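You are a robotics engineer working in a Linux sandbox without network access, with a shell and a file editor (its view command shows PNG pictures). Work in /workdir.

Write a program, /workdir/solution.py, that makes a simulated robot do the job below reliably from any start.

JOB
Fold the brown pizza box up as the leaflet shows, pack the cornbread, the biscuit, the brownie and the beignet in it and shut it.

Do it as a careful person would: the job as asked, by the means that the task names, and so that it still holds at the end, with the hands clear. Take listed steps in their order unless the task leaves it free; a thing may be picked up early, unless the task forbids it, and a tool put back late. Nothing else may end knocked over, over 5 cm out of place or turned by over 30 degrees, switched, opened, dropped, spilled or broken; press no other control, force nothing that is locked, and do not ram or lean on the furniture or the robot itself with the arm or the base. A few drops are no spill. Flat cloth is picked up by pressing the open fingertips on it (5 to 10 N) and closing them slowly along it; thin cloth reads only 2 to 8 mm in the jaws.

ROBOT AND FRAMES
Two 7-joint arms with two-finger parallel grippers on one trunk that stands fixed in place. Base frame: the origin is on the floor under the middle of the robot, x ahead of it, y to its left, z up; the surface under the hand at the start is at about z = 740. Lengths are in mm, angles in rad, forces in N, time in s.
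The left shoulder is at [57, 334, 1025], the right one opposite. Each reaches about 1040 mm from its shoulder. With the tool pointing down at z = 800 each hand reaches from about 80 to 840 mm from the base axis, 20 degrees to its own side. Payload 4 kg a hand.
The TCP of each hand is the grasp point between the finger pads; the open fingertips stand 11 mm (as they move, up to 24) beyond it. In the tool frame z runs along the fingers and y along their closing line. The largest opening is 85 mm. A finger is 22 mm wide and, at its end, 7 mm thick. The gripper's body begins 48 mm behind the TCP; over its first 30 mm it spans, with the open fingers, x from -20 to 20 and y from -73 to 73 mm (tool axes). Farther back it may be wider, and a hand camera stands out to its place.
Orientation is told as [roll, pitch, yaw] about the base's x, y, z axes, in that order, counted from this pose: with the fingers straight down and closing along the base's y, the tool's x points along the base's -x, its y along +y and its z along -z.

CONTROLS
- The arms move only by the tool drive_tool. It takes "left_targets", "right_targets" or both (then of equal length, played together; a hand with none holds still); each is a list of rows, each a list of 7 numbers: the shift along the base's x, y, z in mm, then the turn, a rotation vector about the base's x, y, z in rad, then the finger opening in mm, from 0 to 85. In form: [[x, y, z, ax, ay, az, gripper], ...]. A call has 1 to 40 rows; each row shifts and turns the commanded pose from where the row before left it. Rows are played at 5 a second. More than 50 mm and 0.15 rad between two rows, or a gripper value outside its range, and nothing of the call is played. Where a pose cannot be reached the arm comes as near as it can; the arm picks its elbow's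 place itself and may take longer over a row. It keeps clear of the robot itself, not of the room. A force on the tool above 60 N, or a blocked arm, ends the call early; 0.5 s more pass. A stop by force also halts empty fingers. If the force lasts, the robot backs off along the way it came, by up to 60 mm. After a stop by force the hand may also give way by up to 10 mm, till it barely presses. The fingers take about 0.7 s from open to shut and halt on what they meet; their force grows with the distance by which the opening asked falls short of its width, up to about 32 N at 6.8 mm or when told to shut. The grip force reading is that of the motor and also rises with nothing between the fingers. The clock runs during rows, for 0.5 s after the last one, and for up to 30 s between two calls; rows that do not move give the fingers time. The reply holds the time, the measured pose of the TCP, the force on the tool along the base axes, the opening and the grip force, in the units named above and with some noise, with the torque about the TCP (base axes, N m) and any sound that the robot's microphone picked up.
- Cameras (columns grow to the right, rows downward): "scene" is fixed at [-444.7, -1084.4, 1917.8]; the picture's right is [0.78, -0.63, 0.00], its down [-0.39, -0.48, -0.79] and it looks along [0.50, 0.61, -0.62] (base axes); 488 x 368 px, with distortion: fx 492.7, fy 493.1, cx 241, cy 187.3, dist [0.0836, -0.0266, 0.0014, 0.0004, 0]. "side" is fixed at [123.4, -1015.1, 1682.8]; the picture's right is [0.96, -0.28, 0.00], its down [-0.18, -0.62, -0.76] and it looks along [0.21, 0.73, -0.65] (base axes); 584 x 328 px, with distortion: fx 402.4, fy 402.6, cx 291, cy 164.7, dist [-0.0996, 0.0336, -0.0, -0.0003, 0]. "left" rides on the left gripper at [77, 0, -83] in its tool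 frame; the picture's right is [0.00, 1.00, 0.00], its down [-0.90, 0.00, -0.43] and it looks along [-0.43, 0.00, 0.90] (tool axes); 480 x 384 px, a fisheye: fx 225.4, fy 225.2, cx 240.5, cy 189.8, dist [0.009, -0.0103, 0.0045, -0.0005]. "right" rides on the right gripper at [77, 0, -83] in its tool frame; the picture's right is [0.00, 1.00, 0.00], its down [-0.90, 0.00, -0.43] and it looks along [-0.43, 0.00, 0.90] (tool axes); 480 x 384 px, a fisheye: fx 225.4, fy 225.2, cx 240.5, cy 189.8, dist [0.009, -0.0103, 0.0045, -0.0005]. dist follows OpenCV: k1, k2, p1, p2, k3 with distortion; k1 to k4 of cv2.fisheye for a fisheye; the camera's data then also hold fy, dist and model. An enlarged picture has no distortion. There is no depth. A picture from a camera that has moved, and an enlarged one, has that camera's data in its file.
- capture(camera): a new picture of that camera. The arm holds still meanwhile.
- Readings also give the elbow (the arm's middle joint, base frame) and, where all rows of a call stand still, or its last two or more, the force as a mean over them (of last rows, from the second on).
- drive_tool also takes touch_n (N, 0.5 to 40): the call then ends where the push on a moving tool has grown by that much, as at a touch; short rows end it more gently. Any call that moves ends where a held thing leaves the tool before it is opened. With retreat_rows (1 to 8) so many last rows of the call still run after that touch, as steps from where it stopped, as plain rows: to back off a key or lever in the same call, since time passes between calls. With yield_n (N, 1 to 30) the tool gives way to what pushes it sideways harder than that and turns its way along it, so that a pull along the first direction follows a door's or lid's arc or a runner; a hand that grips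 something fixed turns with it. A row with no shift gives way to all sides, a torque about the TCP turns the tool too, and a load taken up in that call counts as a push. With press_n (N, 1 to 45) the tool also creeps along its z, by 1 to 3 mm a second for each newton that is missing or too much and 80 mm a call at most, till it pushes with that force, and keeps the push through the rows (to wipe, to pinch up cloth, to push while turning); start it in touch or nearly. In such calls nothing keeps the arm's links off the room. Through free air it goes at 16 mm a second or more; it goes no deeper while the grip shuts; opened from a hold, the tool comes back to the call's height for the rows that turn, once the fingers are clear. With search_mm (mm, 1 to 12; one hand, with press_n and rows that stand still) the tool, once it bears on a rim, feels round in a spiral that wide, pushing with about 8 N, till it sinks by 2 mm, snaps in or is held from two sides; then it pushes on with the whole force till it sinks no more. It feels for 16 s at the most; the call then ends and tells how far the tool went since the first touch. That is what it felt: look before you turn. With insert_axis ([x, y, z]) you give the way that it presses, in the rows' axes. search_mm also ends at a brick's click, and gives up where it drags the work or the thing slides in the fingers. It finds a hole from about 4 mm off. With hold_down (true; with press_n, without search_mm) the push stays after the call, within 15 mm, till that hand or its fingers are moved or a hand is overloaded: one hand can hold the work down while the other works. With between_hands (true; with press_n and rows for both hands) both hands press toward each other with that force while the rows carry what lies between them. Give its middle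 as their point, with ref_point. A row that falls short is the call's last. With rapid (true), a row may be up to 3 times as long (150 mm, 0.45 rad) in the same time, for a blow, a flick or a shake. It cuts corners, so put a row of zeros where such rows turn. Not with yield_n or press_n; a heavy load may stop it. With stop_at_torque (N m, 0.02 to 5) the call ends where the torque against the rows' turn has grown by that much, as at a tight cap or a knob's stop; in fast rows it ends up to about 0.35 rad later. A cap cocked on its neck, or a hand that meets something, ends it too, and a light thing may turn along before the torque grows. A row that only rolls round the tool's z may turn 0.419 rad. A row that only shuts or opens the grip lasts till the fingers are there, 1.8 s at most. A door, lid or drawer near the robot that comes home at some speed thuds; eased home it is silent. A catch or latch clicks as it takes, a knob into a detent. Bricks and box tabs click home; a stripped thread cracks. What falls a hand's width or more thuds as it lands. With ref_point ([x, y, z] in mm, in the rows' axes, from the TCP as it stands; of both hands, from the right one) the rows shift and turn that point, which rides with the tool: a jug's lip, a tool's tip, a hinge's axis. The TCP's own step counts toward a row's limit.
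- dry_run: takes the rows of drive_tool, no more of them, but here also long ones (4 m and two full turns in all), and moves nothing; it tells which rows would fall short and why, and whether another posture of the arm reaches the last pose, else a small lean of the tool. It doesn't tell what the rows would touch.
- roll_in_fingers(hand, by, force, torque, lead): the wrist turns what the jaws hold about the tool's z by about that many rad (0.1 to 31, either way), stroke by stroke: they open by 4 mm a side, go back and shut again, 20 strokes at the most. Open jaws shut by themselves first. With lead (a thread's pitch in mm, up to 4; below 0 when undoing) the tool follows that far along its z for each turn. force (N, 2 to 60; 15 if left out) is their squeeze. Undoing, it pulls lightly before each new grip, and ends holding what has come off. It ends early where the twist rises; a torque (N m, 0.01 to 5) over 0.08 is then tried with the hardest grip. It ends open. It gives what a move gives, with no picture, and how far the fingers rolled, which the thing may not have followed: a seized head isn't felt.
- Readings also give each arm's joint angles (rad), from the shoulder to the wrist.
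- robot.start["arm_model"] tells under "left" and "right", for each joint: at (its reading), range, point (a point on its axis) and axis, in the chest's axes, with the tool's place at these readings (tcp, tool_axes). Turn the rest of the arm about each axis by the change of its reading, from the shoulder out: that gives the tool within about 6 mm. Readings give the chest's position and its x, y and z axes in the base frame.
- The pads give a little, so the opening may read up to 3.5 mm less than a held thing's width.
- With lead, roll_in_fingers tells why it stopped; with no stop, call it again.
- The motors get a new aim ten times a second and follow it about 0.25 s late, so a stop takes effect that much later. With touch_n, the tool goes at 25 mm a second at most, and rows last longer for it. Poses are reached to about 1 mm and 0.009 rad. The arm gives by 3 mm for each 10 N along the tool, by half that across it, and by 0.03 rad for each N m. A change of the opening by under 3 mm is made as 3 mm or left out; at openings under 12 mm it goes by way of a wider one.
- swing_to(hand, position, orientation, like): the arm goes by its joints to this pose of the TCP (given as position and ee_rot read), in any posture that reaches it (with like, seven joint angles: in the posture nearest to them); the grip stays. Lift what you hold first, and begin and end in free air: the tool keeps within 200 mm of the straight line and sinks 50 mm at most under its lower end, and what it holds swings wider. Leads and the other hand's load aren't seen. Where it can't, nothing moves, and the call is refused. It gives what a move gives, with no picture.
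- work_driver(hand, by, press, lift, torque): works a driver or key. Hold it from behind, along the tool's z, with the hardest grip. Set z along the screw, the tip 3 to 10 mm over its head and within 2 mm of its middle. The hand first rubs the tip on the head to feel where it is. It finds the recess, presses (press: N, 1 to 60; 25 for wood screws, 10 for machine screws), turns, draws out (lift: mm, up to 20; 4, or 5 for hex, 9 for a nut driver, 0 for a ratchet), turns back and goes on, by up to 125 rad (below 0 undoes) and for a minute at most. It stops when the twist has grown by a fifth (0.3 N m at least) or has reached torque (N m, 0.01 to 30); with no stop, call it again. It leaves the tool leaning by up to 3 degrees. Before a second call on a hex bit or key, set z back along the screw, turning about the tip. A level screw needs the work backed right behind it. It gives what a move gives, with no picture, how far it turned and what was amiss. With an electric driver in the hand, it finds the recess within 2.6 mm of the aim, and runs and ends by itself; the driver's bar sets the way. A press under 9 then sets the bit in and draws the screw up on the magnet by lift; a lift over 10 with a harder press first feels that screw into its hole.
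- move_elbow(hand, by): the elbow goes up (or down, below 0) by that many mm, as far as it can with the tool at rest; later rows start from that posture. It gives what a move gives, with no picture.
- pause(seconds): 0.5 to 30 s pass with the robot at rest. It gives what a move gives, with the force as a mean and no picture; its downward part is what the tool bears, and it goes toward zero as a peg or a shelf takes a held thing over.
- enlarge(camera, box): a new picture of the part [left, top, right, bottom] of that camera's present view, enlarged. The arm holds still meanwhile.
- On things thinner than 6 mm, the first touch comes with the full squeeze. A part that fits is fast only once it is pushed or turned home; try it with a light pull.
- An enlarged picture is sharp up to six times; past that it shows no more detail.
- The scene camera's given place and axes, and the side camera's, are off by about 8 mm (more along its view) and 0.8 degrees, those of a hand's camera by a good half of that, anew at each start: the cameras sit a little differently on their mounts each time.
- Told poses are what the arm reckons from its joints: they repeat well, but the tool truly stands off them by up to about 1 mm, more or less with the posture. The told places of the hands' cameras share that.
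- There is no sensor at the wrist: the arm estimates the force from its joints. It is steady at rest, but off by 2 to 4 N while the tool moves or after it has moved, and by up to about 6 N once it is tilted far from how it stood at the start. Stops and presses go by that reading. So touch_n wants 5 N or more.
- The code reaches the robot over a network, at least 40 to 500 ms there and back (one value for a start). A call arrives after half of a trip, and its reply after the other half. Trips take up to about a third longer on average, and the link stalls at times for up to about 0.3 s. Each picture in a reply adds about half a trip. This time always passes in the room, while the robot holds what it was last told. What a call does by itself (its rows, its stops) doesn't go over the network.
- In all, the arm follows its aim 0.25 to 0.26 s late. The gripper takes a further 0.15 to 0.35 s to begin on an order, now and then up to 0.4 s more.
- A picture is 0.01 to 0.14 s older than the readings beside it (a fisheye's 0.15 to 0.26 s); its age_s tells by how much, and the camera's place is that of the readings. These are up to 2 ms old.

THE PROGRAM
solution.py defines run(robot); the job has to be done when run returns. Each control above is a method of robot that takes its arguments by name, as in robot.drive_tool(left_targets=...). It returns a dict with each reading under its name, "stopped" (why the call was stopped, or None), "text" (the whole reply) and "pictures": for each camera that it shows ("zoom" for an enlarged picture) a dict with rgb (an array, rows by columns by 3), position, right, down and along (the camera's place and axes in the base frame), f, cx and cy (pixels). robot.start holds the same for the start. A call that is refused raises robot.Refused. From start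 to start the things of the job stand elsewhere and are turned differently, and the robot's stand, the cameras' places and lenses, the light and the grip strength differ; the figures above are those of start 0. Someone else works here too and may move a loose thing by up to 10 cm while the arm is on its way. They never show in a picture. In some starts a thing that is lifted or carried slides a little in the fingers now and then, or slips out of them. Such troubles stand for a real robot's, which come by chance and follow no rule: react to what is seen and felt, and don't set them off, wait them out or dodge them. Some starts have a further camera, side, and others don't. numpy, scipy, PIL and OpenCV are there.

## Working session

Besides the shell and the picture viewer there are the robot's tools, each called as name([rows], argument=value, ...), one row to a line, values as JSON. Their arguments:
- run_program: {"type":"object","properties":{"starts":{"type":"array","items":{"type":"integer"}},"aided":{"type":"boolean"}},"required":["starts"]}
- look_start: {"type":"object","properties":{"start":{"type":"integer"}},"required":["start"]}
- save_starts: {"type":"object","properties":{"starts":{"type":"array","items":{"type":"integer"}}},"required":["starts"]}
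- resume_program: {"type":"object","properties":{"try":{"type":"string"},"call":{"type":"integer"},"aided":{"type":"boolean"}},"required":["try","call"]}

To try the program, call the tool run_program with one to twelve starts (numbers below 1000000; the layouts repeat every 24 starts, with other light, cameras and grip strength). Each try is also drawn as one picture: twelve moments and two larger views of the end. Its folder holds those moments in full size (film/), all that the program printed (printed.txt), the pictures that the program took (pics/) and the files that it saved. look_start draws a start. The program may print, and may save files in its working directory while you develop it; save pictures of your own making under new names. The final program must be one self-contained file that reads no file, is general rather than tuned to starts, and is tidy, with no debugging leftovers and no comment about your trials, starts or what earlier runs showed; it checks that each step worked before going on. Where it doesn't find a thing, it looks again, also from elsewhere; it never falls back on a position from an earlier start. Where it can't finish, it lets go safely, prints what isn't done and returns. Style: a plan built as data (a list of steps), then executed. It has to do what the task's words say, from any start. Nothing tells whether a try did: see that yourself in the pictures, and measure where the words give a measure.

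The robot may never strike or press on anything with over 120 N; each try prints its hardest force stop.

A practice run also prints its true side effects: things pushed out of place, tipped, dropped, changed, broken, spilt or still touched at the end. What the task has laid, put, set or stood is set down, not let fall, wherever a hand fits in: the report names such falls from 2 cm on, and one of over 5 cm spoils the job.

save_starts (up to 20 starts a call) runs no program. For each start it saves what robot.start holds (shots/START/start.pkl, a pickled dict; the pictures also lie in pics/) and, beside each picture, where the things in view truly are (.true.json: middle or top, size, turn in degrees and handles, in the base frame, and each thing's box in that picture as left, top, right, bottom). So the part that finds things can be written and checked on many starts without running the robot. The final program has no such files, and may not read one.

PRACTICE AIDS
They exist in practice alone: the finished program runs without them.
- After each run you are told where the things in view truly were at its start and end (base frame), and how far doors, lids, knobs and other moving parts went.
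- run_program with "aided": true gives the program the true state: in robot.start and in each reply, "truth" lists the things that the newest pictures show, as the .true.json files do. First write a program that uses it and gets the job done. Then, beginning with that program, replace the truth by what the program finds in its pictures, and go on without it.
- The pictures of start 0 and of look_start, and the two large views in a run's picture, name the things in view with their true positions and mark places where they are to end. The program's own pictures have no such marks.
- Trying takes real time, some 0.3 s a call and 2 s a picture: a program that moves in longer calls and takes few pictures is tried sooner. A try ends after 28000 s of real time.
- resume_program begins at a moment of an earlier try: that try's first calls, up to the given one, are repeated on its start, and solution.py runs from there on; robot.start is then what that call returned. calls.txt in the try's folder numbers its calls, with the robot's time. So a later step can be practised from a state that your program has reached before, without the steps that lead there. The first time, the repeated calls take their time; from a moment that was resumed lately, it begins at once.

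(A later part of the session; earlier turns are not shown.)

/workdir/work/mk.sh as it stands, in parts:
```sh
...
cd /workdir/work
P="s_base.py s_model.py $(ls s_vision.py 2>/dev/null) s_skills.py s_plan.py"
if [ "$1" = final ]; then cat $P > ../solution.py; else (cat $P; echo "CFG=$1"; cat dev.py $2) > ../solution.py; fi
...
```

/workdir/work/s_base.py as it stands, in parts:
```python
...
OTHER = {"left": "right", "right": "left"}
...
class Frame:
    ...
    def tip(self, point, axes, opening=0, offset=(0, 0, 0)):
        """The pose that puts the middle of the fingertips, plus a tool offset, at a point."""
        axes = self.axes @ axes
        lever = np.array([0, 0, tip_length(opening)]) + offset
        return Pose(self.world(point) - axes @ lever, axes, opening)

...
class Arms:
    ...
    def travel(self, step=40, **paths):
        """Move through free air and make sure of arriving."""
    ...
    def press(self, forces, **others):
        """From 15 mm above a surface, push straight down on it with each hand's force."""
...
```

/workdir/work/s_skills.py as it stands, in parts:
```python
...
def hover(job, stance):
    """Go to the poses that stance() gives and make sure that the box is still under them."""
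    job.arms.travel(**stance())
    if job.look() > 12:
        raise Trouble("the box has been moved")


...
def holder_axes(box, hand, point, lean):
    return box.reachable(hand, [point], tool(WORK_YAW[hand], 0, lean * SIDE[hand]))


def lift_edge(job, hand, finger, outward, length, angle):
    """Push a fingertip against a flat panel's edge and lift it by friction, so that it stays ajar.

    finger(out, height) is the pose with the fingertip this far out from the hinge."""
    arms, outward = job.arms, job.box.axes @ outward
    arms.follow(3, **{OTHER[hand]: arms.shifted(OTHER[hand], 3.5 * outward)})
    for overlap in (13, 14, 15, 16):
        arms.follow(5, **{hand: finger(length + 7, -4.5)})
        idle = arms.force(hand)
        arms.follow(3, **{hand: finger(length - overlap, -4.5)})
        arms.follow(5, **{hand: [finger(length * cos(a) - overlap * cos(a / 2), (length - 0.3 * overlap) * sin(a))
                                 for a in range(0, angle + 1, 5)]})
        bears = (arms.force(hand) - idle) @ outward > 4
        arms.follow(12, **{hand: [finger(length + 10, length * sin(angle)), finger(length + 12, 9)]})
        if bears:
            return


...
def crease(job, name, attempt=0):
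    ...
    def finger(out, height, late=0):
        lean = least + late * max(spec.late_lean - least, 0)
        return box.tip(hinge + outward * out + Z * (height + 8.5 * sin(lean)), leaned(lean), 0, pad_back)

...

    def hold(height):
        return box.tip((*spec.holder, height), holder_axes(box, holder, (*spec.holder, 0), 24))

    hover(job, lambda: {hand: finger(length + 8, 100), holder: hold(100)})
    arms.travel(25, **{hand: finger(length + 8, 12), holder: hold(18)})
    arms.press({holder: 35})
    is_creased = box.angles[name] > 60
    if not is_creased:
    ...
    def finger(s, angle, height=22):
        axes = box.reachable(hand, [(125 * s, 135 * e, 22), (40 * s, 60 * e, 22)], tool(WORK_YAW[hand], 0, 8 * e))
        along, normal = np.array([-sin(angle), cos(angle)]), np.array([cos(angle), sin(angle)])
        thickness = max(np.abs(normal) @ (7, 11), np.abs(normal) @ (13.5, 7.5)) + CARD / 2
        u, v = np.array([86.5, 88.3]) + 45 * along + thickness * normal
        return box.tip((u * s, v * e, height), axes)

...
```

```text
truly, at the end (base frame, mm): brown pizza box middle [380.0, -55.0, 741.0], turned 179.0 degrees; cornbread middle [416.0, -91.0, 757.0], turned -1.0 degrees; brown pizza box inside top [380.0, -57.0, 743.0], turned 179.0 degrees; biscuit middle [344.0, -92.0, 758.0], turned -28.0 degrees; brownie middle [417.0, -17.0, 755.0], turned -91.0 degrees; beignet middle [345.0, -19.0, 757.0], turned -91.0 degrees; brown pizza box lid middle [380.0, -62.0, 794.0], turned to 93.6 degrees (shut 90.0, open 0.0); brown pizza box wall top middle [382.0, 33.0, 797.0], turned to 86.5 degrees (shut 90.0, open 0.0); brown pizza box inner wall middle [382.0, 29.0, 770.0], turned to 92.8 degrees (shut 90.0, open 0.0); brown pizza box lid flap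 middle [382.0, 25.0, 768.0], turned to 86.3 degrees (shut 90.0, open 0.0); brown pizza box front wall middle [382.0, 37.0, 769.0], turned to 89.5 degrees (shut 90.0, open 0.0); brown pizza box right lid wing middle [297.0, -57.0, 772.0], turned to 88.4 degrees (shut 90.0, open 0.0); brown pizza box left lid wing middle [462.0, -61.0, 772.0], turned to 88.8 degrees (shut 90.0, open 0.0); brown pizza box right side middle [293.0, -53.0, 769.0], turned to 89.6 degrees (shut 90.0, open 0.0); brown pizza box right front ear middle [325.0, 34.0, 769.0], turned to 89.6 degrees (shut 90.0, open 0.0); brown pizza box left side middle [467.0, -57.0, 769.0], turned to 89.6 degrees (shut 90.0, open 0.0)
truly, parts that move: brown pizza box left side turns from 90 (shut) to 0 (open) degrees: -0 at the start, -0 to 144 on the way, 89.6 at the end; brown pizza box left front ear turns from 90 (shut) to 0 (open) degrees: -0 at the start, -21.3 to 136.6 on the way, 89.6 at the end; brown pizza box front wall turns from 90 (shut) to 0 (open) degrees: -0 at the start, -0.1 to 90.7 on the way, 89.5 at the end; brown pizza box wall top turns from 90 (shut) to 0 (open) degrees: -0 at the start, -0.1 to 94.3 on the way, 86.5 at the end; brown pizza box inner wall turns from 90 (shut) to 0 (open) degrees: -0 at the start, -0 to 121 on the way, 92.8 at the end; brown pizza box left back ear turns from 90 (shut) to 0 (open) degrees: 0 at the start, -21.3 to 137.7 on the way, 89.5 at the end; brown pizza box back wall turns from 90 (shut) to 0 (open) degrees: -0 at the start, -0.7 to 90.4 on the way, 88.3 at the end; brown pizza box right side turns from 90 (shut) to 0 (open) degrees: -0 at the start, -0 to 142.9 on the way, 89.6 at the end
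The box is folded, packed and shut.

start 104: the program ran to its end; ended at 877 s after 471 calls; force stops 0; side effects: none; picture: runs/059_start104/film.png
truly, at the start (base frame, mm): brown pizza box middle [495.0, -123.0, 741.0], turned 170.0 degrees; cornbread middle [338.0, 275.0, 764.0], turned -94.0 degrees; brown pizza box inside top [494.0, -125.0, 743.0], turned 170.0 degrees; biscuit middle [326.0, 191.0, 765.0], turned -98.0 degrees; brownie middle [422.0, 263.0, 762.0], turned -101.0 degrees; beignet middle [410.0, 179.0, 764.0], turned -91.0 degrees; box leaflet middle [589.0, 335.0, 873.0], turned -90.0 degrees; blue serving board middle [374.0, 227.0, 745.0], turned -98.0 degrees; brown pizza box right side middle [382.0, -104.0, 741.0], turned to -0.0 degrees (shut 90.0, open 0.0); brown pizza box right front ear middle [402.0, 12.0, 741.0], turned to -0.0 degrees (shut 90.0, open 0.0); brown pizza box front wall middle [514.0, -5.0, 741.0], turned to -0.0 degrees (shut 90.0, open 0.0); brown pizza box inner wall middle [524.0, 55.0, 741.0], turned to -0.0 degrees (shut 90.0, open 0.0); brown pizza box wall top middle [519.0, 25.0, 741.0], turned to -0.0 degrees (shut 90.0, open 0.0); brown pizza box right back ear middle [363.0, -220.0, 741.0], turned to 0.0 degrees (shut 90.0, open 0.0); brown pizza box back wall middle [475.0, -241.0, 741.0], turned to -0.0 degrees (shut 90.0, open 0.0); brown pizza box left side middle [607.0, -142.0, 741.0], turned to -0.0 degrees (shut 90.0, open 0.0)
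truly, at the end (base frame, mm): brown pizza box middle [428.0, -60.0, 741.0], turned 179.0 degrees; cornbread middle [464.0, -98.0, 757.0], turned -91.0 degrees; biscuit middle [392.0, -98.0, 758.0], turned -69.0 degrees; brownie middle [466.0, -26.0, 755.0], turned -91.0 degrees; beignet middle [394.0, -24.0, 757.0], turned -90.0 degrees; brown pizza box lid middle [427.0, -67.0, 794.0], turned to 93.7 degrees (shut 90.0, open 0.0); brown pizza box wall top middle [429.0, 28.0, 797.0], turned to 84.8 degrees (shut 90.0, open 0.0); brown pizza box lid flap middle [429.0, 20.0, 769.0], turned to 86.1 degrees (shut 90.0, open 0.0); brown pizza box inner wall middle [429.0, 25.0, 770.0], turned to 94.4 degrees (shut 90.0, open 0.0); brown pizza box front wall middle [429.0, 32.0, 769.0], turned to 89.5 degrees (shut 90.0, open 0.0); brown pizza box right lid wing middle [346.0, -63.0, 773.0], turned to 90.1 degrees (shut 90.0, open 0.0); brown pizza box left lid wing middle [510.0, -66.0, 773.0], turned to 88.3 degrees (shut 90.0, open 0.0); brown pizza box left front ear middle [486.0, 27.0, 769.0], turned to 89.6 degrees (shut 90.0, open 0.0); brown pizza box right front ear middle [371.0, 29.0, 769.0], turned to 89.6 degrees (shut 90.0, open 0.0); brown pizza box left side middle [514.0, -61.0, 769.0], turned to 89.5 degrees (shut 90.0, open 0.0); brown pizza box right side middle [341.0, -59.0, 769.0], turned to 89.5 degrees (shut 90.0, open 0.0)
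truly, parts that move: brown pizza box right side turns from 90 (shut) to 0 (open) degrees: -0 at the start, -0 to 144.6 on the way, 89.5 at the end; brown pizza box right front ear turns from 90 (shut) to 0 (open) degrees: -0 at the start, -23.1 to 138 on the way, 89.6 at the end; brown pizza box front wall turns from 90 (shut) to 0 (open) degrees: -0 at the start, -0.1 to 91.1 on the way, 89.5 at the end; brown pizza box inner wall turns from 90 (shut) to 0 (open) degrees: -0 at the start, -0 to 121.1 on the way, 94.4 at the end; brown pizza box wall top turns from 90 (shut) to 0 (open) degrees: -0 at the start, -0 to 94.6 on the way, 84.8 at the end; brown pizza box right back ear turns from 90 (shut) to 0 (open) degrees: 0 at the start, -23 to 137 on the way, 89.5 at the end; brown pizza box back wall turns from 90 (shut) to 0 (open) degrees: -0 at the start, -1.2 to 90.4 on the way, 87.8 at the end; brown pizza box left side turns from 90 (shut) to 0 (open) degrees: -0 at the start, -0 to 142.4 on the way, 89.5 at the end
pack the biscuit: the fingers do not feel the biscuit
pack the beignet: the fingers do not feel the beignet
The box is folded, packed and shut.

start 105: the program ran to its end; ended at 803 s after 482 calls; force stops 0; side effects: none; picture: runs/059_start105/film.png
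truly, at the start (base frame, mm): brown pizza box middle [463.0, -234.0, 741.0], turned 155.0 degrees; cornbread middle [398.0, 188.0, 764.0], turned -89.0 degrees; brown pizza box inside top [462.0, -236.0, 743.0], turned 155.0 degrees; biscuit middle [394.0, 103.0, 765.0], turned -93.0 degrees; brownie middle [483.0, 184.0, 762.0], turned -96.0 degrees; beignet middle [479.0, 99.0, 764.0], turned -86.0 degrees; blue serving board middle [438.0, 144.0, 745.0], turned -93.0 degrees; brown pizza box right side middle [360.0, -185.0, 741.0], turned to -0.0 degrees (shut 90.0, open 0.0); brown pizza box right front ear middle [410.0, -79.0, 741.0], turned to -0.0 degrees (shut 90.0, open 0.0); brown pizza box front wall middle [514.0, -126.0, 741.0], turned to -0.0 degrees (shut 90.0, open 0.0); box leaflet middle [639.0, 285.0, 873.0], turned -90.0 degrees; brown pizza box wall top middle [527.0, -98.0, 741.0], turned to -0.0 degrees (shut 90.0, open 0.0); brown pizza box inner wall middle [540.0, -71.0, 741.0], turned to -0.0 degrees (shut 90.0, open 0.0); brown pizza box right back ear middle [310.0, -292.0, 741.0], turned to 0.0 degrees (shut 90.0, open 0.0); brown pizza box back wall middle [412.0, -342.0, 741.0], turned to -0.0 degrees (shut 90.0, open 0.0); brown pizza box left side middle [566.0, -283.0, 741.0], turned to -0.0 degrees (shut 90.0, open 0.0)
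truly, at the end (base frame, mm): brown pizza box middle [471.0, -68.0, 741.0], turned 179.0 degrees; cornbread middle [508.0, -104.0, 757.0], turned -91.0 degrees; brown pizza box inside top [471.0, -69.0, 743.0], turned 179.0 degrees; biscuit middle [436.0, -107.0, 758.0], turned -67.0 degrees; brownie middle [509.0, -34.0, 755.0], turned -91.0 degrees; beignet middle [438.0, -31.0, 757.0], turned -91.0 degrees; brown pizza box lid middle [471.0, -74.0, 794.0], turned to 93.1 degrees (shut 90.0, open 0.0); brown pizza box wall top middle [473.0, 21.0, 797.0], turned to 85.8 degrees (shut 90.0, open 0.0); brown pizza box inner wall middle [473.0, 17.0, 770.0], turned to 93.5 degrees (shut 90.0, open 0.0); brown pizza box lid flap middle [473.0, 13.0, 768.0], turned to 86.9 degrees (shut 90.0, open 0.0); brown pizza box front wall middle [473.0, 24.0, 769.0], turned to 89.5 degrees (shut 90.0, open 0.0); brown pizza box right lid wing middle [389.0, -70.0, 772.0], turned to 89.2 degrees (shut 90.0, open 0.0); brown pizza box left lid wing middle [554.0, -73.0, 772.0], turned to 88.1 degrees (shut 90.0, open 0.0); brown pizza box right side middle [384.0, -66.0, 769.0], turned to 89.5 degrees (shut 90.0, open 0.0); brown pizza box right front ear middle [415.0, 22.0, 769.0], turned to 89.6 degrees (shut 90.0, open 0.0); brown pizza box left side middle [558.0, -69.0, 769.0], turned to 89.5 degrees (shut 90.0, open 0.0)
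truly, parts that move: brown pizza box right side turns from 90 (shut) to 0 (open) degrees: -0 at the start, -0 to 143.6 on the way, 89.5 at the end; brown pizza box right front ear turns from 90 (shut) to 0 (open) degrees: -0 at the start, -20.2 to 137.3 on the way, 89.6 at the end; brown pizza box front wall turns from 90 (shut) to 0 (open) degrees: -0 at the start, -0.1 to 91.4 on the way, 89.5 at the end; brown pizza box wall top turns from 90 (shut) to 0 (open) degrees: -0 at the start, -0 to 94.4 on the way, 85.8 at the end; brown pizza box inner wall turns from 90 (shut) to 0 (open) degrees: -0 at the start, -0 to 124.4 on the way, 93.5 at the end; brown pizza box right back ear turns from 90 (shut) to 0 (open) degrees: 0 at the start, -20.2 to 137.3 on the way, 89.5 at the end; brown pizza box back wall turns from 90 (shut) to 0 (open) degrees: -0 at the start, -1.1 to 90.4 on the way, 88.8 at the end; brown pizza box left side turns from 90 (shut) to 0 (open) degrees: -0 at the start, -0 to 141.3 on the way, 89.5 at the end
pack the beignet: the fingers do not feel the beignet
pack the beignet: the beignet is not in the hand
The box is folded, packed and shut.

start 106: the program ran to its end; ended at 718 s after 437 calls; force stops 0; side effects: none; picture: runs/059_start106/film.png
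truly, at the start (base frame, mm): brown pizza box middle [445.0, -264.0, 741.0], turned 178.0 degrees; cornbread middle [370.0, 222.0, 764.0], turned -91.0 degrees; brown pizza box inside top [445.0, -265.0, 743.0], turned 178.0 degrees; biscuit middle [363.0, 137.0, 765.0], turned -95.0 degrees; brownie middle [455.0, 215.0, 762.0], turned -98.0 degrees; beignet middle [448.0, 130.0, 764.0], turned -88.0 degrees; box leaflet middle [624.0, 192.0, 873.0], turned -92.0 degrees; brown pizza box front wall middle [449.0, -145.0, 741.0], turned to -0.0 degrees (shut 90.0, open 0.0); brown pizza box wall top middle [450.0, -114.0, 741.0], turned to -0.0 degrees (shut 90.0, open 0.0); brown pizza box inner wall middle [451.0, -83.0, 741.0], turned to -0.0 degrees (shut 90.0, open 0.0); brown pizza box right front ear middle [335.0, -143.0, 741.0], turned to -0.0 degrees (shut 90.0, open 0.0); blue serving board middle [409.0, 176.0, 745.0], turned -95.0 degrees; brown pizza box left front ear middle [562.0, -150.0, 741.0], turned to -0.0 degrees (shut 90.0, open 0.0); brown pizza box right side middle [331.0, -260.0, 741.0], turned to -0.0 degrees (shut 90.0, open 0.0); brown pizza box left side middle [559.0, -267.0, 741.0], turned to -0.0 degrees (shut 90.0, open 0.0); brown pizza box back wall middle [441.0, -383.0, 741.0], turned to -0.0 degrees (shut 90.0, open 0.0)
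truly, at the end (base frame, mm): brown pizza box middle [471.0, -137.0, 741.0], turned 179.0 degrees; cornbread middle [508.0, -175.0, 757.0], turned -92.0 degrees; brown pizza box inside top [471.0, -138.0, 743.0], turned 179.0 degrees; biscuit middle [435.0, -175.0, 758.0], turned -65.0 degrees; brownie middle [510.0, -98.0, 755.0], turned -91.0 degrees; beignet middle [437.0, -101.0, 757.0], turned -91.0 degrees; brown pizza box lid middle [471.0, -144.0, 795.0], turned to 93.1 degrees (shut 90.0, open 0.0); brown pizza box wall top middle [472.0, -48.0, 797.0], turned to 83.7 degrees (shut 90.0, open 0.0); brown pizza box lid flap middle [472.0, -57.0, 771.0], turned to 86.7 degrees (shut 90.0, open 0.0); brown pizza box inner wall middle [472.0, -52.0, 770.0], turned to 95.5 degrees (shut 90.0, open 0.0); brown pizza box front wall middle [472.0, -45.0, 769.0], turned to 89.5 degrees (shut 90.0, open 0.0); brown pizza box left lid wing middle [554.0, -142.0, 773.0], turned to 88.1 degrees (shut 90.0, open 0.0); brown pizza box right lid wing middle [388.0, -140.0, 773.0], turned to 88.1 degrees (shut 90.0, open 0.0); brown pizza box left side middle [558.0, -138.0, 769.0], turned to 89.4 degrees (shut 90.0, open 0.0); brown pizza box right side middle [384.0, -136.0, 769.0], turned to 89.4 degrees (shut 90.0, open 0.0); brown pizza box left front ear middle [530.0, -49.0, 769.0], turned to 89.6 degrees (shut 90.0, open 0.0)
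truly, parts that move: brown pizza box front wall turns from 90 (shut) to 0 (open) degrees: -0 at the start, -0.1 to 91.9 on the way, 89.5 at the end; brown pizza box wall top turns from 90 (shut) to 0 (open) degrees: -0 at the start, -0.1 to 94.6 on the way, 83.7 at the end; brown pizza box inner wall turns from 90 (shut) to 0 (open) degrees: -0 at the start, -0 to 122.9 on the way, 95.5 at the end; brown pizza box right front ear turns from 90 (shut) to 0 (open) degrees: -0 at the start, -18.8 to 138.9 on the way, 89.6 at the end; brown pizza box left front ear turns from 90 (shut) to 0 (open) degrees: -0 at the start, -16 to 137.3 on the way, 89.6 at the end; brown pizza box right side turns from 90 (shut) to 0 (open) degrees: -0 at the start, -0 to 143.1 on the way, 89.4 at the end; brown pizza box left side turns from 90 (shut) to 0 (open) degrees: -0 at the start, -0 to 142 on the way, 89.4 at the end; brown pizza box back wall turns from 90 (shut) to 0 (open) degrees: -0 at the start, -1.5 to 90.4 on the way, 87.7 at the end
pack the biscuit: the fingers do not feel the biscuit
The box is folded, packed and shut.

start 107: the program ran to its end; ended at 790 s after 420 calls; force stops 0; side effects: none; picture: runs/059_start107/film.png
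truly, at the start (base frame, mm): brown pizza box middle [538.0, -241.0, 741.0], turned -166.0 degrees; cornbread middle [512.0, 128.0, 764.0], turned 93.0 degrees; brown pizza box inside top [538.0, -242.0, 743.0], turned -166.0 degrees; biscuit middle [513.0, 213.0, 765.0], turned 89.0 degrees; brownie middle [427.0, 130.0, 762.0], turned 86.0 degrees; beignet middle [428.0, 215.0, 764.0], turned 96.0 degrees; box leaflet middle [677.0, 169.0, 873.0], turned -87.0 degrees; blue serving board middle [470.0, 171.0, 745.0], turned 89.0 degrees; brown pizza box wall top middle [502.0, -95.0, 741.0], turned to -0.0 degrees (shut 90.0, open 0.0); brown pizza box right front ear middle [399.0, -154.0, 741.0], turned to -0.0 degrees (shut 90.0, open 0.0); brown pizza box front wall middle [510.0, -125.0, 741.0], turned to -0.0 degrees (shut 90.0, open 0.0); brown pizza box inner wall middle [495.0, -65.0, 741.0], turned to -0.0 degrees (shut 90.0, open 0.0); brown pizza box right side middle [427.0, -268.0, 741.0], turned to -0.0 degrees (shut 90.0, open 0.0); brown pizza box left front ear middle [621.0, -100.0, 741.0], turned to -0.0 degrees (shut 90.0, open 0.0); brown pizza box left side middle [649.0, -214.0, 741.0], turned to -0.0 degrees (shut 90.0, open 0.0); brown pizza box right back ear middle [455.0, -382.0, 741.0], turned to 0.0 degrees (shut 90.0, open 0.0)
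truly, at the end (base frame, mm): brown pizza box middle [519.0, -164.0, 741.0], turned 179.0 degrees; brown pizza box inside top [519.0, -166.0, 743.0], turned 179.0 degrees; biscuit middle [483.0, -201.0, 758.0], turned 118.0 degrees; beignet middle [484.0, -127.0, 757.0], turned 89.0 degrees; brown pizza box lid middle [519.0, -169.0, 794.0], turned to 91.9 degrees (shut 90.0, open 0.0); brown pizza box wall top middle [520.0, -75.0, 797.0], turned to 89.8 degrees (shut 90.0, open 0.0); brown pizza box inner wall middle [520.0, -79.0, 769.0], turned to 89.4 degrees (shut 90.0, open 0.0); brown pizza box lid flap middle [520.0, -83.0, 768.0], turned to 88.2 degrees (shut 90.0, open 0.0); brown pizza box front wall middle [520.0, -72.0, 769.0], turned to 89.5 degrees (shut 90.0, open 0.0); brown pizza box left lid wing middle [601.0, -167.0, 772.0], turned to 88.1 degrees (shut 90.0, open 0.0); brown pizza box right lid wing middle [436.0, -165.0, 772.0], turned to 88.9 degrees (shut 90.0, open 0.0); brown pizza box left side middle [605.0, -165.0, 769.0], turned to 89.4 degrees (shut 90.0, open 0.0); brown pizza box right side middle [432.0, -163.0, 769.0], turned to 89.4 degrees (shut 90.0, open 0.0); brown pizza box left front ear middle [577.0, -76.0, 769.0], turned to 89.6 degrees (shut 90.0, open 0.0); brown pizza box right front ear middle [462.0, -75.0, 769.0], turned to 89.6 degrees (shut 90.0, open 0.0); brown pizza box back wall middle [517.0, -256.0, 769.0], turned to 89.9 degrees (shut 90.0, open 0.0)
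truly, parts that move: brown pizza box wall top turns from 90 (shut) to 0 (open) degrees: -0 at the start, -0 to 94.6 on the way, 89.8 at the end; brown pizza box right front ear turns from 90 (shut) to 0 (open) degrees: -0 at the start, -19.1 to 136.7 on the way, 89.6 at the end; brown pizza box front wall turns from 90 (shut) to 0 (open) degrees: -0 at the start, -0.1 to 90.8 on the way, 89.5 at the end; brown pizza box inner wall turns from 90 (shut) to 0 (open) degrees: -0 at the start, -0 to 122.7 on the way, 89.4 at the end; brown pizza box right side turns from 90 (shut) to 0 (open) degrees: -0 at the start, -0 to 143.2 on the way, 89.4 at the end; brown pizza box left front ear turns from 90 (shut) to 0 (open) degrees: -0 at the start, -13.1 to 135.1 on the way, 89.6 at the end; brown pizza box left side turns from 90 (shut) to 0 (open) degrees: -0 at the start, -0 to 141 on the way, 89.4 at the end; brown pizza box right back ear turns from 90 (shut) to 0 (open) degrees: 0 at the start, -19.1 to 139 on the way, 89.6 at the end
The box is folded, packed and shut.

start 108: the program ran to its end; ended at 837 s after 441 calls; force stops 0; side effects: none; picture: runs/059_start108/film.png
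truly, at the start (base frame, mm): brown pizza box middle [496.0, -210.0, 741.0], turned 154.0 degrees; cornbread middle [472.0, 212.0, 764.0], turned 170.0 degrees; brown pizza box inside top [495.0, -211.0, 743.0], turned 154.0 degrees; biscuit middle [390.0, 232.0, 765.0], turned 166.0 degrees; brownie middle [452.0, 129.0, 762.0], turned 163.0 degrees; beignet middle [369.0, 150.0, 764.0], turned 173.0 degrees; box leaflet middle [639.0, 235.0, 873.0], turned -90.0 degrees; blue serving board middle [421.0, 181.0, 745.0], turned 166.0 degrees; brown pizza box right side middle [393.0, -160.0, 741.0], turned to -0.0 degrees (shut 90.0, open 0.0); brown pizza box right front ear middle [445.0, -54.0, 741.0], turned to -0.0 degrees (shut 90.0, open 0.0); brown pizza box front wall middle [548.0, -102.0, 741.0], turned to -0.0 degrees (shut 90.0, open 0.0); brown pizza box wall top middle [562.0, -75.0, 741.0], turned to -0.0 degrees (shut 90.0, open 0.0); brown pizza box inner wall middle [575.0, -47.0, 741.0], turned to -0.0 degrees (shut 90.0, open 0.0); brown pizza box right back ear middle [342.0, -266.0, 741.0], turned to 0.0 degrees (shut 90.0, open 0.0); brown pizza box back wall middle [444.0, -317.0, 741.0], turned to -0.0 degrees (shut 90.0, open 0.0); brown pizza box left side middle [599.0, -260.0, 741.0], turned to -0.0 degrees (shut 90.0, open 0.0)
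truly, at the end (base frame, mm): brown pizza box middle [472.0, -94.0, 741.0], turned 178.0 degrees; cornbread middle [509.0, -133.0, 757.0], turned 180.0 degrees; biscuit middle [436.0, -130.0, 758.0], turned -170.0 degrees; brownie middle [511.0, -56.0, 755.0], turned 180.0 degrees; beignet middle [438.0, -56.0, 757.0], turned 179.0 degrees; brown pizza box lid middle [472.0, -100.0, 793.0], turned to 93.0 degrees (shut 90.0, open 0.0); brown pizza box wall top middle [475.0, -6.0, 797.0], turned to 86.2 degrees (shut 90.0, open 0.0); brown pizza box inner wall middle [474.0, -9.0, 770.0], turned to 93.0 degrees (shut 90.0, open 0.0); brown pizza box lid flap middle [474.0, -13.0, 767.0], turned to 87.0 degrees (shut 90.0, open 0.0); brown pizza box front wall middle [475.0, -2.0, 769.0], turned to 89.5 degrees (shut 90.0, open 0.0); brown pizza box left lid wing middle [555.0, -100.0, 771.0], turned to 88.1 degrees (shut 90.0, open 0.0); brown pizza box right lid wing middle [389.0, -95.0, 771.0], turned to 88.6 degrees (shut 90.0, open 0.0); brown pizza box left side middle [559.0, -97.0, 769.0], turned to 89.5 degrees (shut 90.0, open 0.0); brown pizza box left front ear middle [532.0, -7.0, 769.0], turned to 89.6 degrees (shut 90.0, open 0.0); brown pizza box right side middle [385.0, -92.0, 769.0], turned to 89.5 degrees (shut 90.0, open 0.0); brown pizza box back wall middle [469.0, -186.0, 769.0], turned to 89.2 degrees (shut 90.0, open 0.0)
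truly, parts that move: brown pizza box right side turns from 90 (shut) to 0 (open) degrees: -0 at the start, -0 to 142.4 on the way, 89.5 at the end; brown pizza box right front ear turns from 90 (shut) to 0 (open) degrees: -0 at the start, -17.1 to 136.4 on the way, 89.6 at the end; brown pizza box front wall turns from 90 (shut) to 0 (open) degrees: -0 at the start, -0.1 to 91.3 on the way, 89.5 at the end; brown pizza box wall top turns from 90 (shut) to 0 (open) degrees: -0 at the start, -0.1 to 94.4 on the way, 86.2 at the end; brown pizza box inner wall turns from 90 (shut) to 0 (open) degrees: -0 at the start, -0 to 123.2 on the way, 93 at the end; brown pizza box right back ear turns from 90 (shut) to 0 (open) degrees: 0 at the start, -17.1 to 138.8 on the way, 89.6 at the end; brown pizza box back wall turns from 90 (shut) to 0 (open) degrees: -0 at the start, -1.3 to 90.5 on the way, 89.2 at the end; brown pizza box left side turns from 90 (shut) to 0 (open) degrees: -0 at the start, -0 to 141.5 on the way, 89.5 at the end
pack the beignet: the beignet has been moved
The box is folded, packed and shut.

start 109: the program ran to its end; ended at 731 s after 434 calls; force stops 0; side effects: none; picture: runs/059_start109/film.png
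truly, at the start (base frame, mm): brown pizza box middle [453.0, -252.0, 741.0], turned 175.0 degrees; cornbread middle [318.0, 201.0, 764.0], turned -72.0 degrees; brown pizza box inside top [453.0, -254.0, 743.0], turned 175.0 degrees; biscuit middle [339.0, 119.0, 765.0], turned -76.0 degrees; brownie middle [400.0, 222.0, 762.0], turned -79.0 degrees; beignet middle [421.0, 140.0, 764.0], turned -69.0 degrees; box leaflet middle [590.0, 238.0, 873.0], turned -89.0 degrees; brown pizza box front wall middle [462.0, -133.0, 741.0], turned to -0.0 degrees (shut 90.0, open 0.0); brown pizza box left side middle [566.0, -261.0, 741.0], turned to -0.0 degrees (shut 90.0, open 0.0); brown pizza box left front ear middle [576.0, -144.0, 741.0], turned to -0.0 degrees (shut 90.0, open 0.0); brown pizza box wall top middle [465.0, -102.0, 741.0], turned to -0.0 degrees (shut 90.0, open 0.0); brown pizza box inner wall middle [467.0, -72.0, 741.0], turned to -0.0 degrees (shut 90.0, open 0.0); brown pizza box right side middle [339.0, -243.0, 741.0], turned to -0.0 degrees (shut 90.0, open 0.0); brown pizza box right front ear middle [348.0, -126.0, 741.0], turned to -0.0 degrees (shut 90.0, open 0.0); brown pizza box back wall middle [443.0, -371.0, 741.0], turned to -0.0 degrees (shut 90.0, open 0.0); blue serving board middle [369.0, 171.0, 745.0], turned -76.0 degrees
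truly, at the end (base frame, mm): brown pizza box middle [422.0, -90.0, 741.0], turned 179.0 degrees; cornbread middle [459.0, -126.0, 757.0], turned -92.0 degrees; biscuit middle [387.0, -127.0, 758.0], turned -53.0 degrees; brownie middle [461.0, -52.0, 755.0], turned -91.0 degrees; beignet middle [385.0, -54.0, 757.0], turned -91.0 degrees; brown pizza box lid middle [422.0, -98.0, 794.0], turned to 94.0 degrees (shut 90.0, open 0.0); brown pizza box wall top middle [423.0, -2.0, 797.0], turned to 85.5 degrees (shut 90.0, open 0.0); brown pizza box inner wall middle [423.0, -6.0, 770.0], turned to 93.7 degrees (shut 90.0, open 0.0); brown pizza box lid flap middle [423.0, -10.0, 768.0], turned to 85.8 degrees (shut 90.0, open 0.0); brown pizza box front wall middle [423.0, 1.0, 769.0], turned to 89.5 degrees (shut 90.0, open 0.0); brown pizza box left lid wing middle [504.0, -96.0, 772.0], turned to 88.2 degrees (shut 90.0, open 0.0); brown pizza box right lid wing middle [340.0, -94.0, 772.0], turned to 90.2 degrees (shut 90.0, open 0.0); brown pizza box left side middle [509.0, -92.0, 769.0], turned to 89.6 degrees (shut 90.0, open 0.0); brown pizza box left front ear middle [480.0, -3.0, 769.0], turned to 89.6 degrees (shut 90.0, open 0.0); brown pizza box right side middle [335.0, -89.0, 769.0], turned to 89.6 degrees (shut 90.0, open 0.0); brown pizza box back wall middle [421.0, -183.0, 769.0], turned to 87.8 degrees (shut 90.0, open 0.0)
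truly, parts that move: brown pizza box front wall turns from 90 (shut) to 0 (open) degrees: -0 at the start, -0.1 to 90.6 on the way, 89.5 at the end; brown pizza box left side turns from 90 (shut) to 0 (open) degrees: -0 at the start, -0 to 143.5 on the way, 89.6 at the end; brown pizza box left front ear turns from 90 (shut) to 0 (open) degrees: -0 at the start, -19.9 to 136.1 on the way, 89.6 at the end; brown pizza box wall top turns from 90 (shut) to 0 (open) degrees: -0 at the start, -0 to 91.8 on the way, 85.5 at the end; brown pizza box inner wall turns from 90 (shut) to 0 (open) degrees: -0 at the start, -0 to 121.2 on the way, 93.7 at the end; brown pizza box right side turns from 90 (shut) to 0 (open) degrees: -0 at the start, -0 to 143.5 on the way, 89.6 at the end; brown pizza box right front ear turns from 90 (shut) to 0 (open) degrees: -0 at the start, -20.1 to 136 on the way, 89.6 at the end; brown pizza box back wall turns from 90 (shut) to 0 (open) degrees: -0 at the start, -1.1 to 90.4 on the way, 87.8 at the end
The box is folded, packed and shut.
```

```bash
cd /workdir; cp solution.py work/bak/final_059.py; mkdir -p work/bak/059; cp work/s_*.py work/bak/059/
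ls runs/059_start105/pics | tail -12; ls runs/059_start105/pics | wc -l; ls runs/059_start105/film
cat > work/chk.py <<'EOF'
# montage: per start, the last left picture before the lid is shut and the very last one
import sys,glob,cv2,numpy as np
T=[]
for d in sorted(glob.glob('/workdir/runs/%s_start*'%sys.argv[1]),key=lambda d:int(d.split('start')[1])):
    L=sorted(glob.glob(d+'/pics/*_left.png')); a,b=cv2.imread(L[-3]),cv2.imread(L[-1])
    t=np.hstack([cv2.resize(x[60:340,90:390],(240,224),interpolation=cv2.INTER_AREA) for x in (a,b)])
    cv2.putText(t,d.split('start')[1],(4,18),0,.6,(0,255,255),2); T.append(t)
while len(T)%3: T.append(T[0]*0)
cv2.imwrite('/workdir/work/m.png',np.vstack([np.hstack(T[i:i+3]) for i in range(0,len(T),3)]))
EOF
python3 work/chk.py 059
```

```text
508_right.json
508_right.png
509_left.json
509_left.png
511_left.json
511_left.png
512_right.json
512_right.png
530_left.json
530_left.png
531_right.json
531_right.png
272
00_0s.png
01_25s.png
02_61s.png
03_94s.png
04_119s.png
05_183s.png
06_240s.png
07_341s.png
08_428s.png
09_532s.png
10_730s.png
11_803s.png
```

View /workdir/work/m.png

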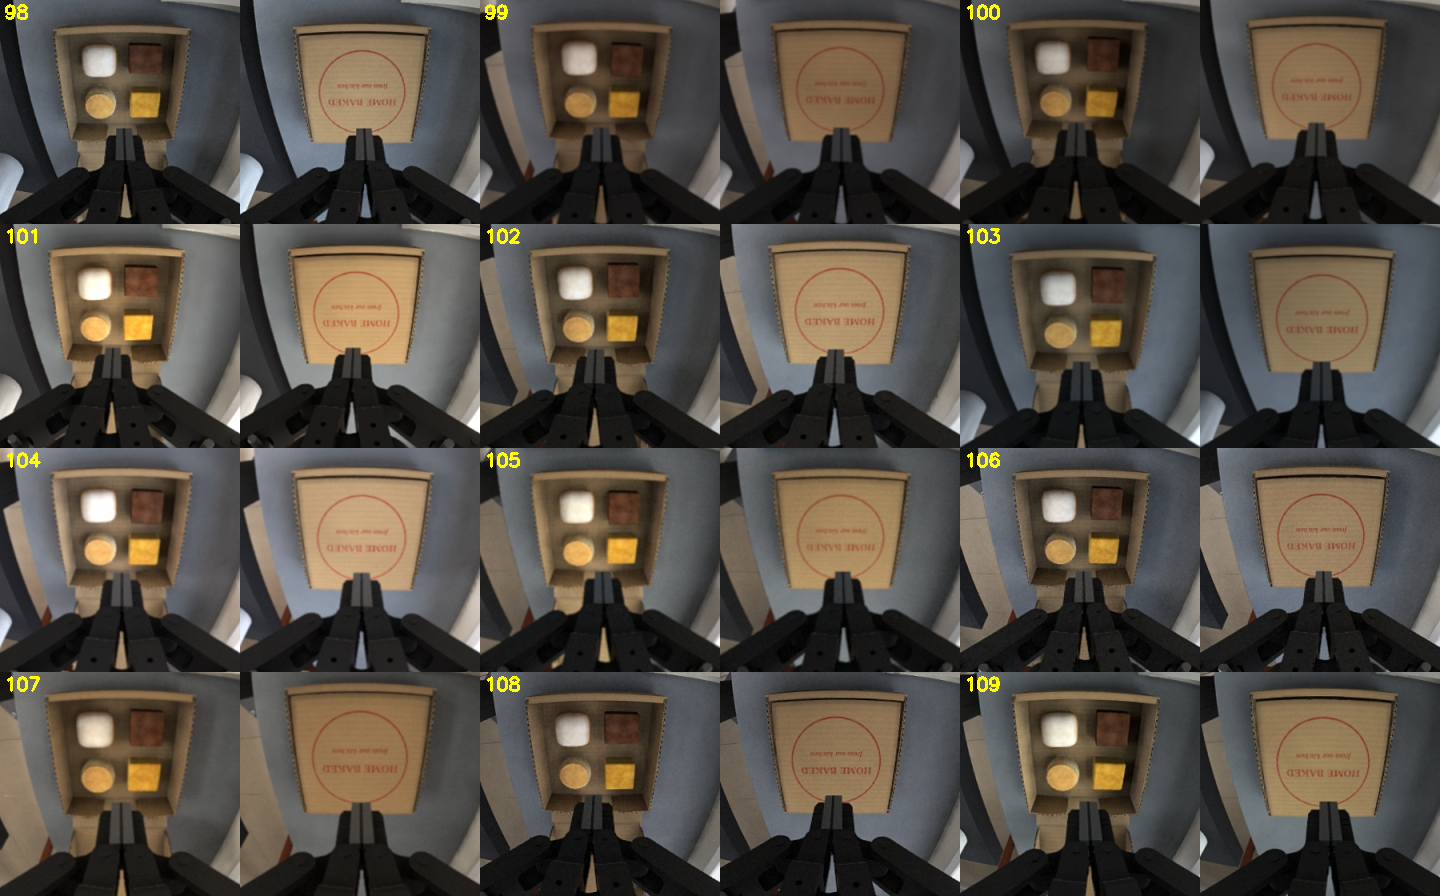

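```bash
cd /workdir; python3 - <<'EOF'
import glob,cv2,numpy as np
L=sorted(glob.glob('runs/059_start105/pics/*_left.png'))[-24:-6]
T=[]
for f in L:
    t=cv2.resize(cv2.imread(f),(240,192),interpolation=cv2.INTER_AREA); cv2.putText(t,f.split('/')[-1][:3],(4,18),0,.6,(0,255,255),2); T.append(t)
cv2.imwrite('work/m.png',np.vstack([np.hstack(T[i:i+6]) for i in range(0,18,6)]))
EOF
```

```text
(no output)
```

View /workdir/work/m.png

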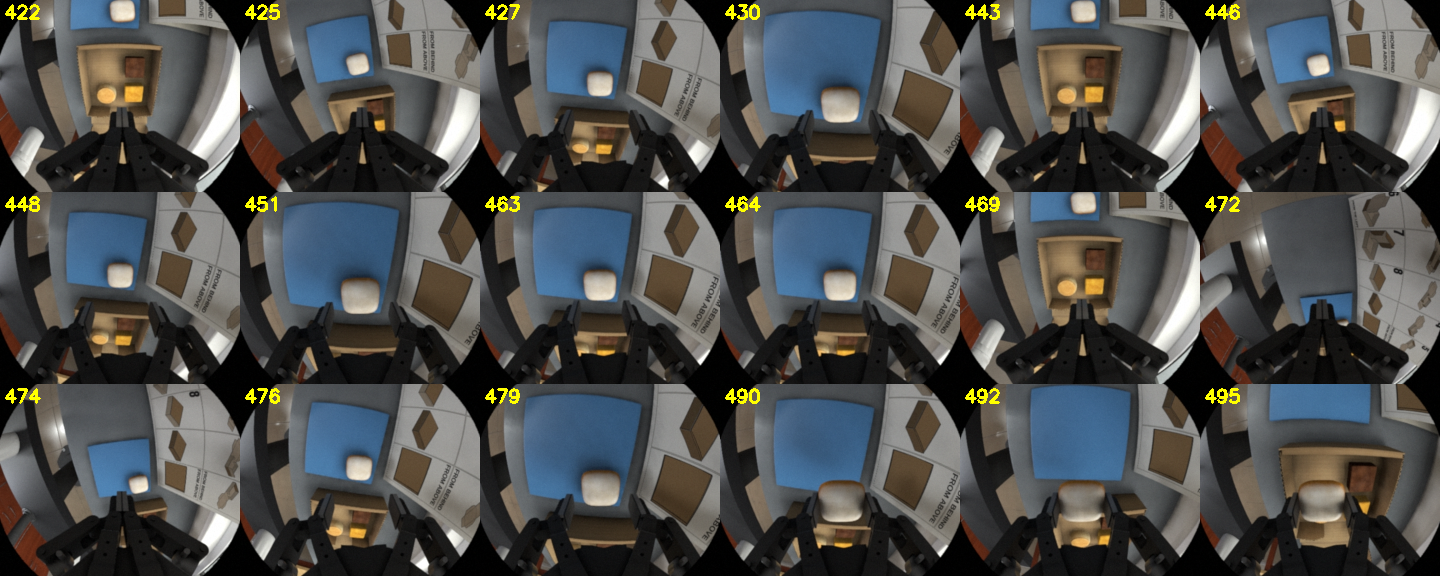

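```bash
cd /workdir/work
python3 - <<'EOF'
def sub(f,a,b):
    s=open(f).read(); assert s.count(a)==1,(f,a,s.count(a)); open(f,'w').write(s.replace(a,b))
f='s_skills.py'
sub(f,'''def lift_edge(job''','''def hold_down(job, holder, spot, lean, high, low, force=35):
    """Pin the card at a spot with one hand while the other comes down by way of two poses."""
    def hold(height):
        return job.box.tip((*spot, height), holder_axes(job.box, holder, (*spot, 0), lean))

    hover(job, lambda: {OTHER[holder]: high, holder: hold(100)})
    job.arms.travel(25, **{OTHER[holder]: low, holder: hold(18)})
    job.arms.press({holder: force})


def lift_edge(job''')
sub(f,'''    def hold(height):
        return box.tip((*spec.holder, height), holder_axes(box, holder, (*spec.holder, 0), 24))

    hover(job, lambda: {hand: finger(length + 8, 100), holder: hold(100)})
    arms.travel(25, **{hand: finger(length + 8, 12), holder: hold(18)})
    arms.press({holder: 35})
''','''    hold_down(job, holder, spec.holder, 24, lambda: finger(length + 8, 100), lambda: finger(length + 8, 12))
''')
EOF
git diff --stat 2>/dev/null | tail -1; grep -n "hold_floor\|hold_down" s_skills.py
```

```text
76:def hold_down(job, holder, spot, lean, high, low, force=35):
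137:    hold_down(job, holder, spec.holder, 24, lambda: finger(length + 8, 100), lambda: finger(length + 8, 12))
212:    hold_floor(job, pusher(215, 100), pusher(214, 12))
224:    hold_floor(job, astride(box, 165, 110, 75, 55), astride(box, 165, 28, 75, 55))
229:def hold_floor(job, high, low):
```

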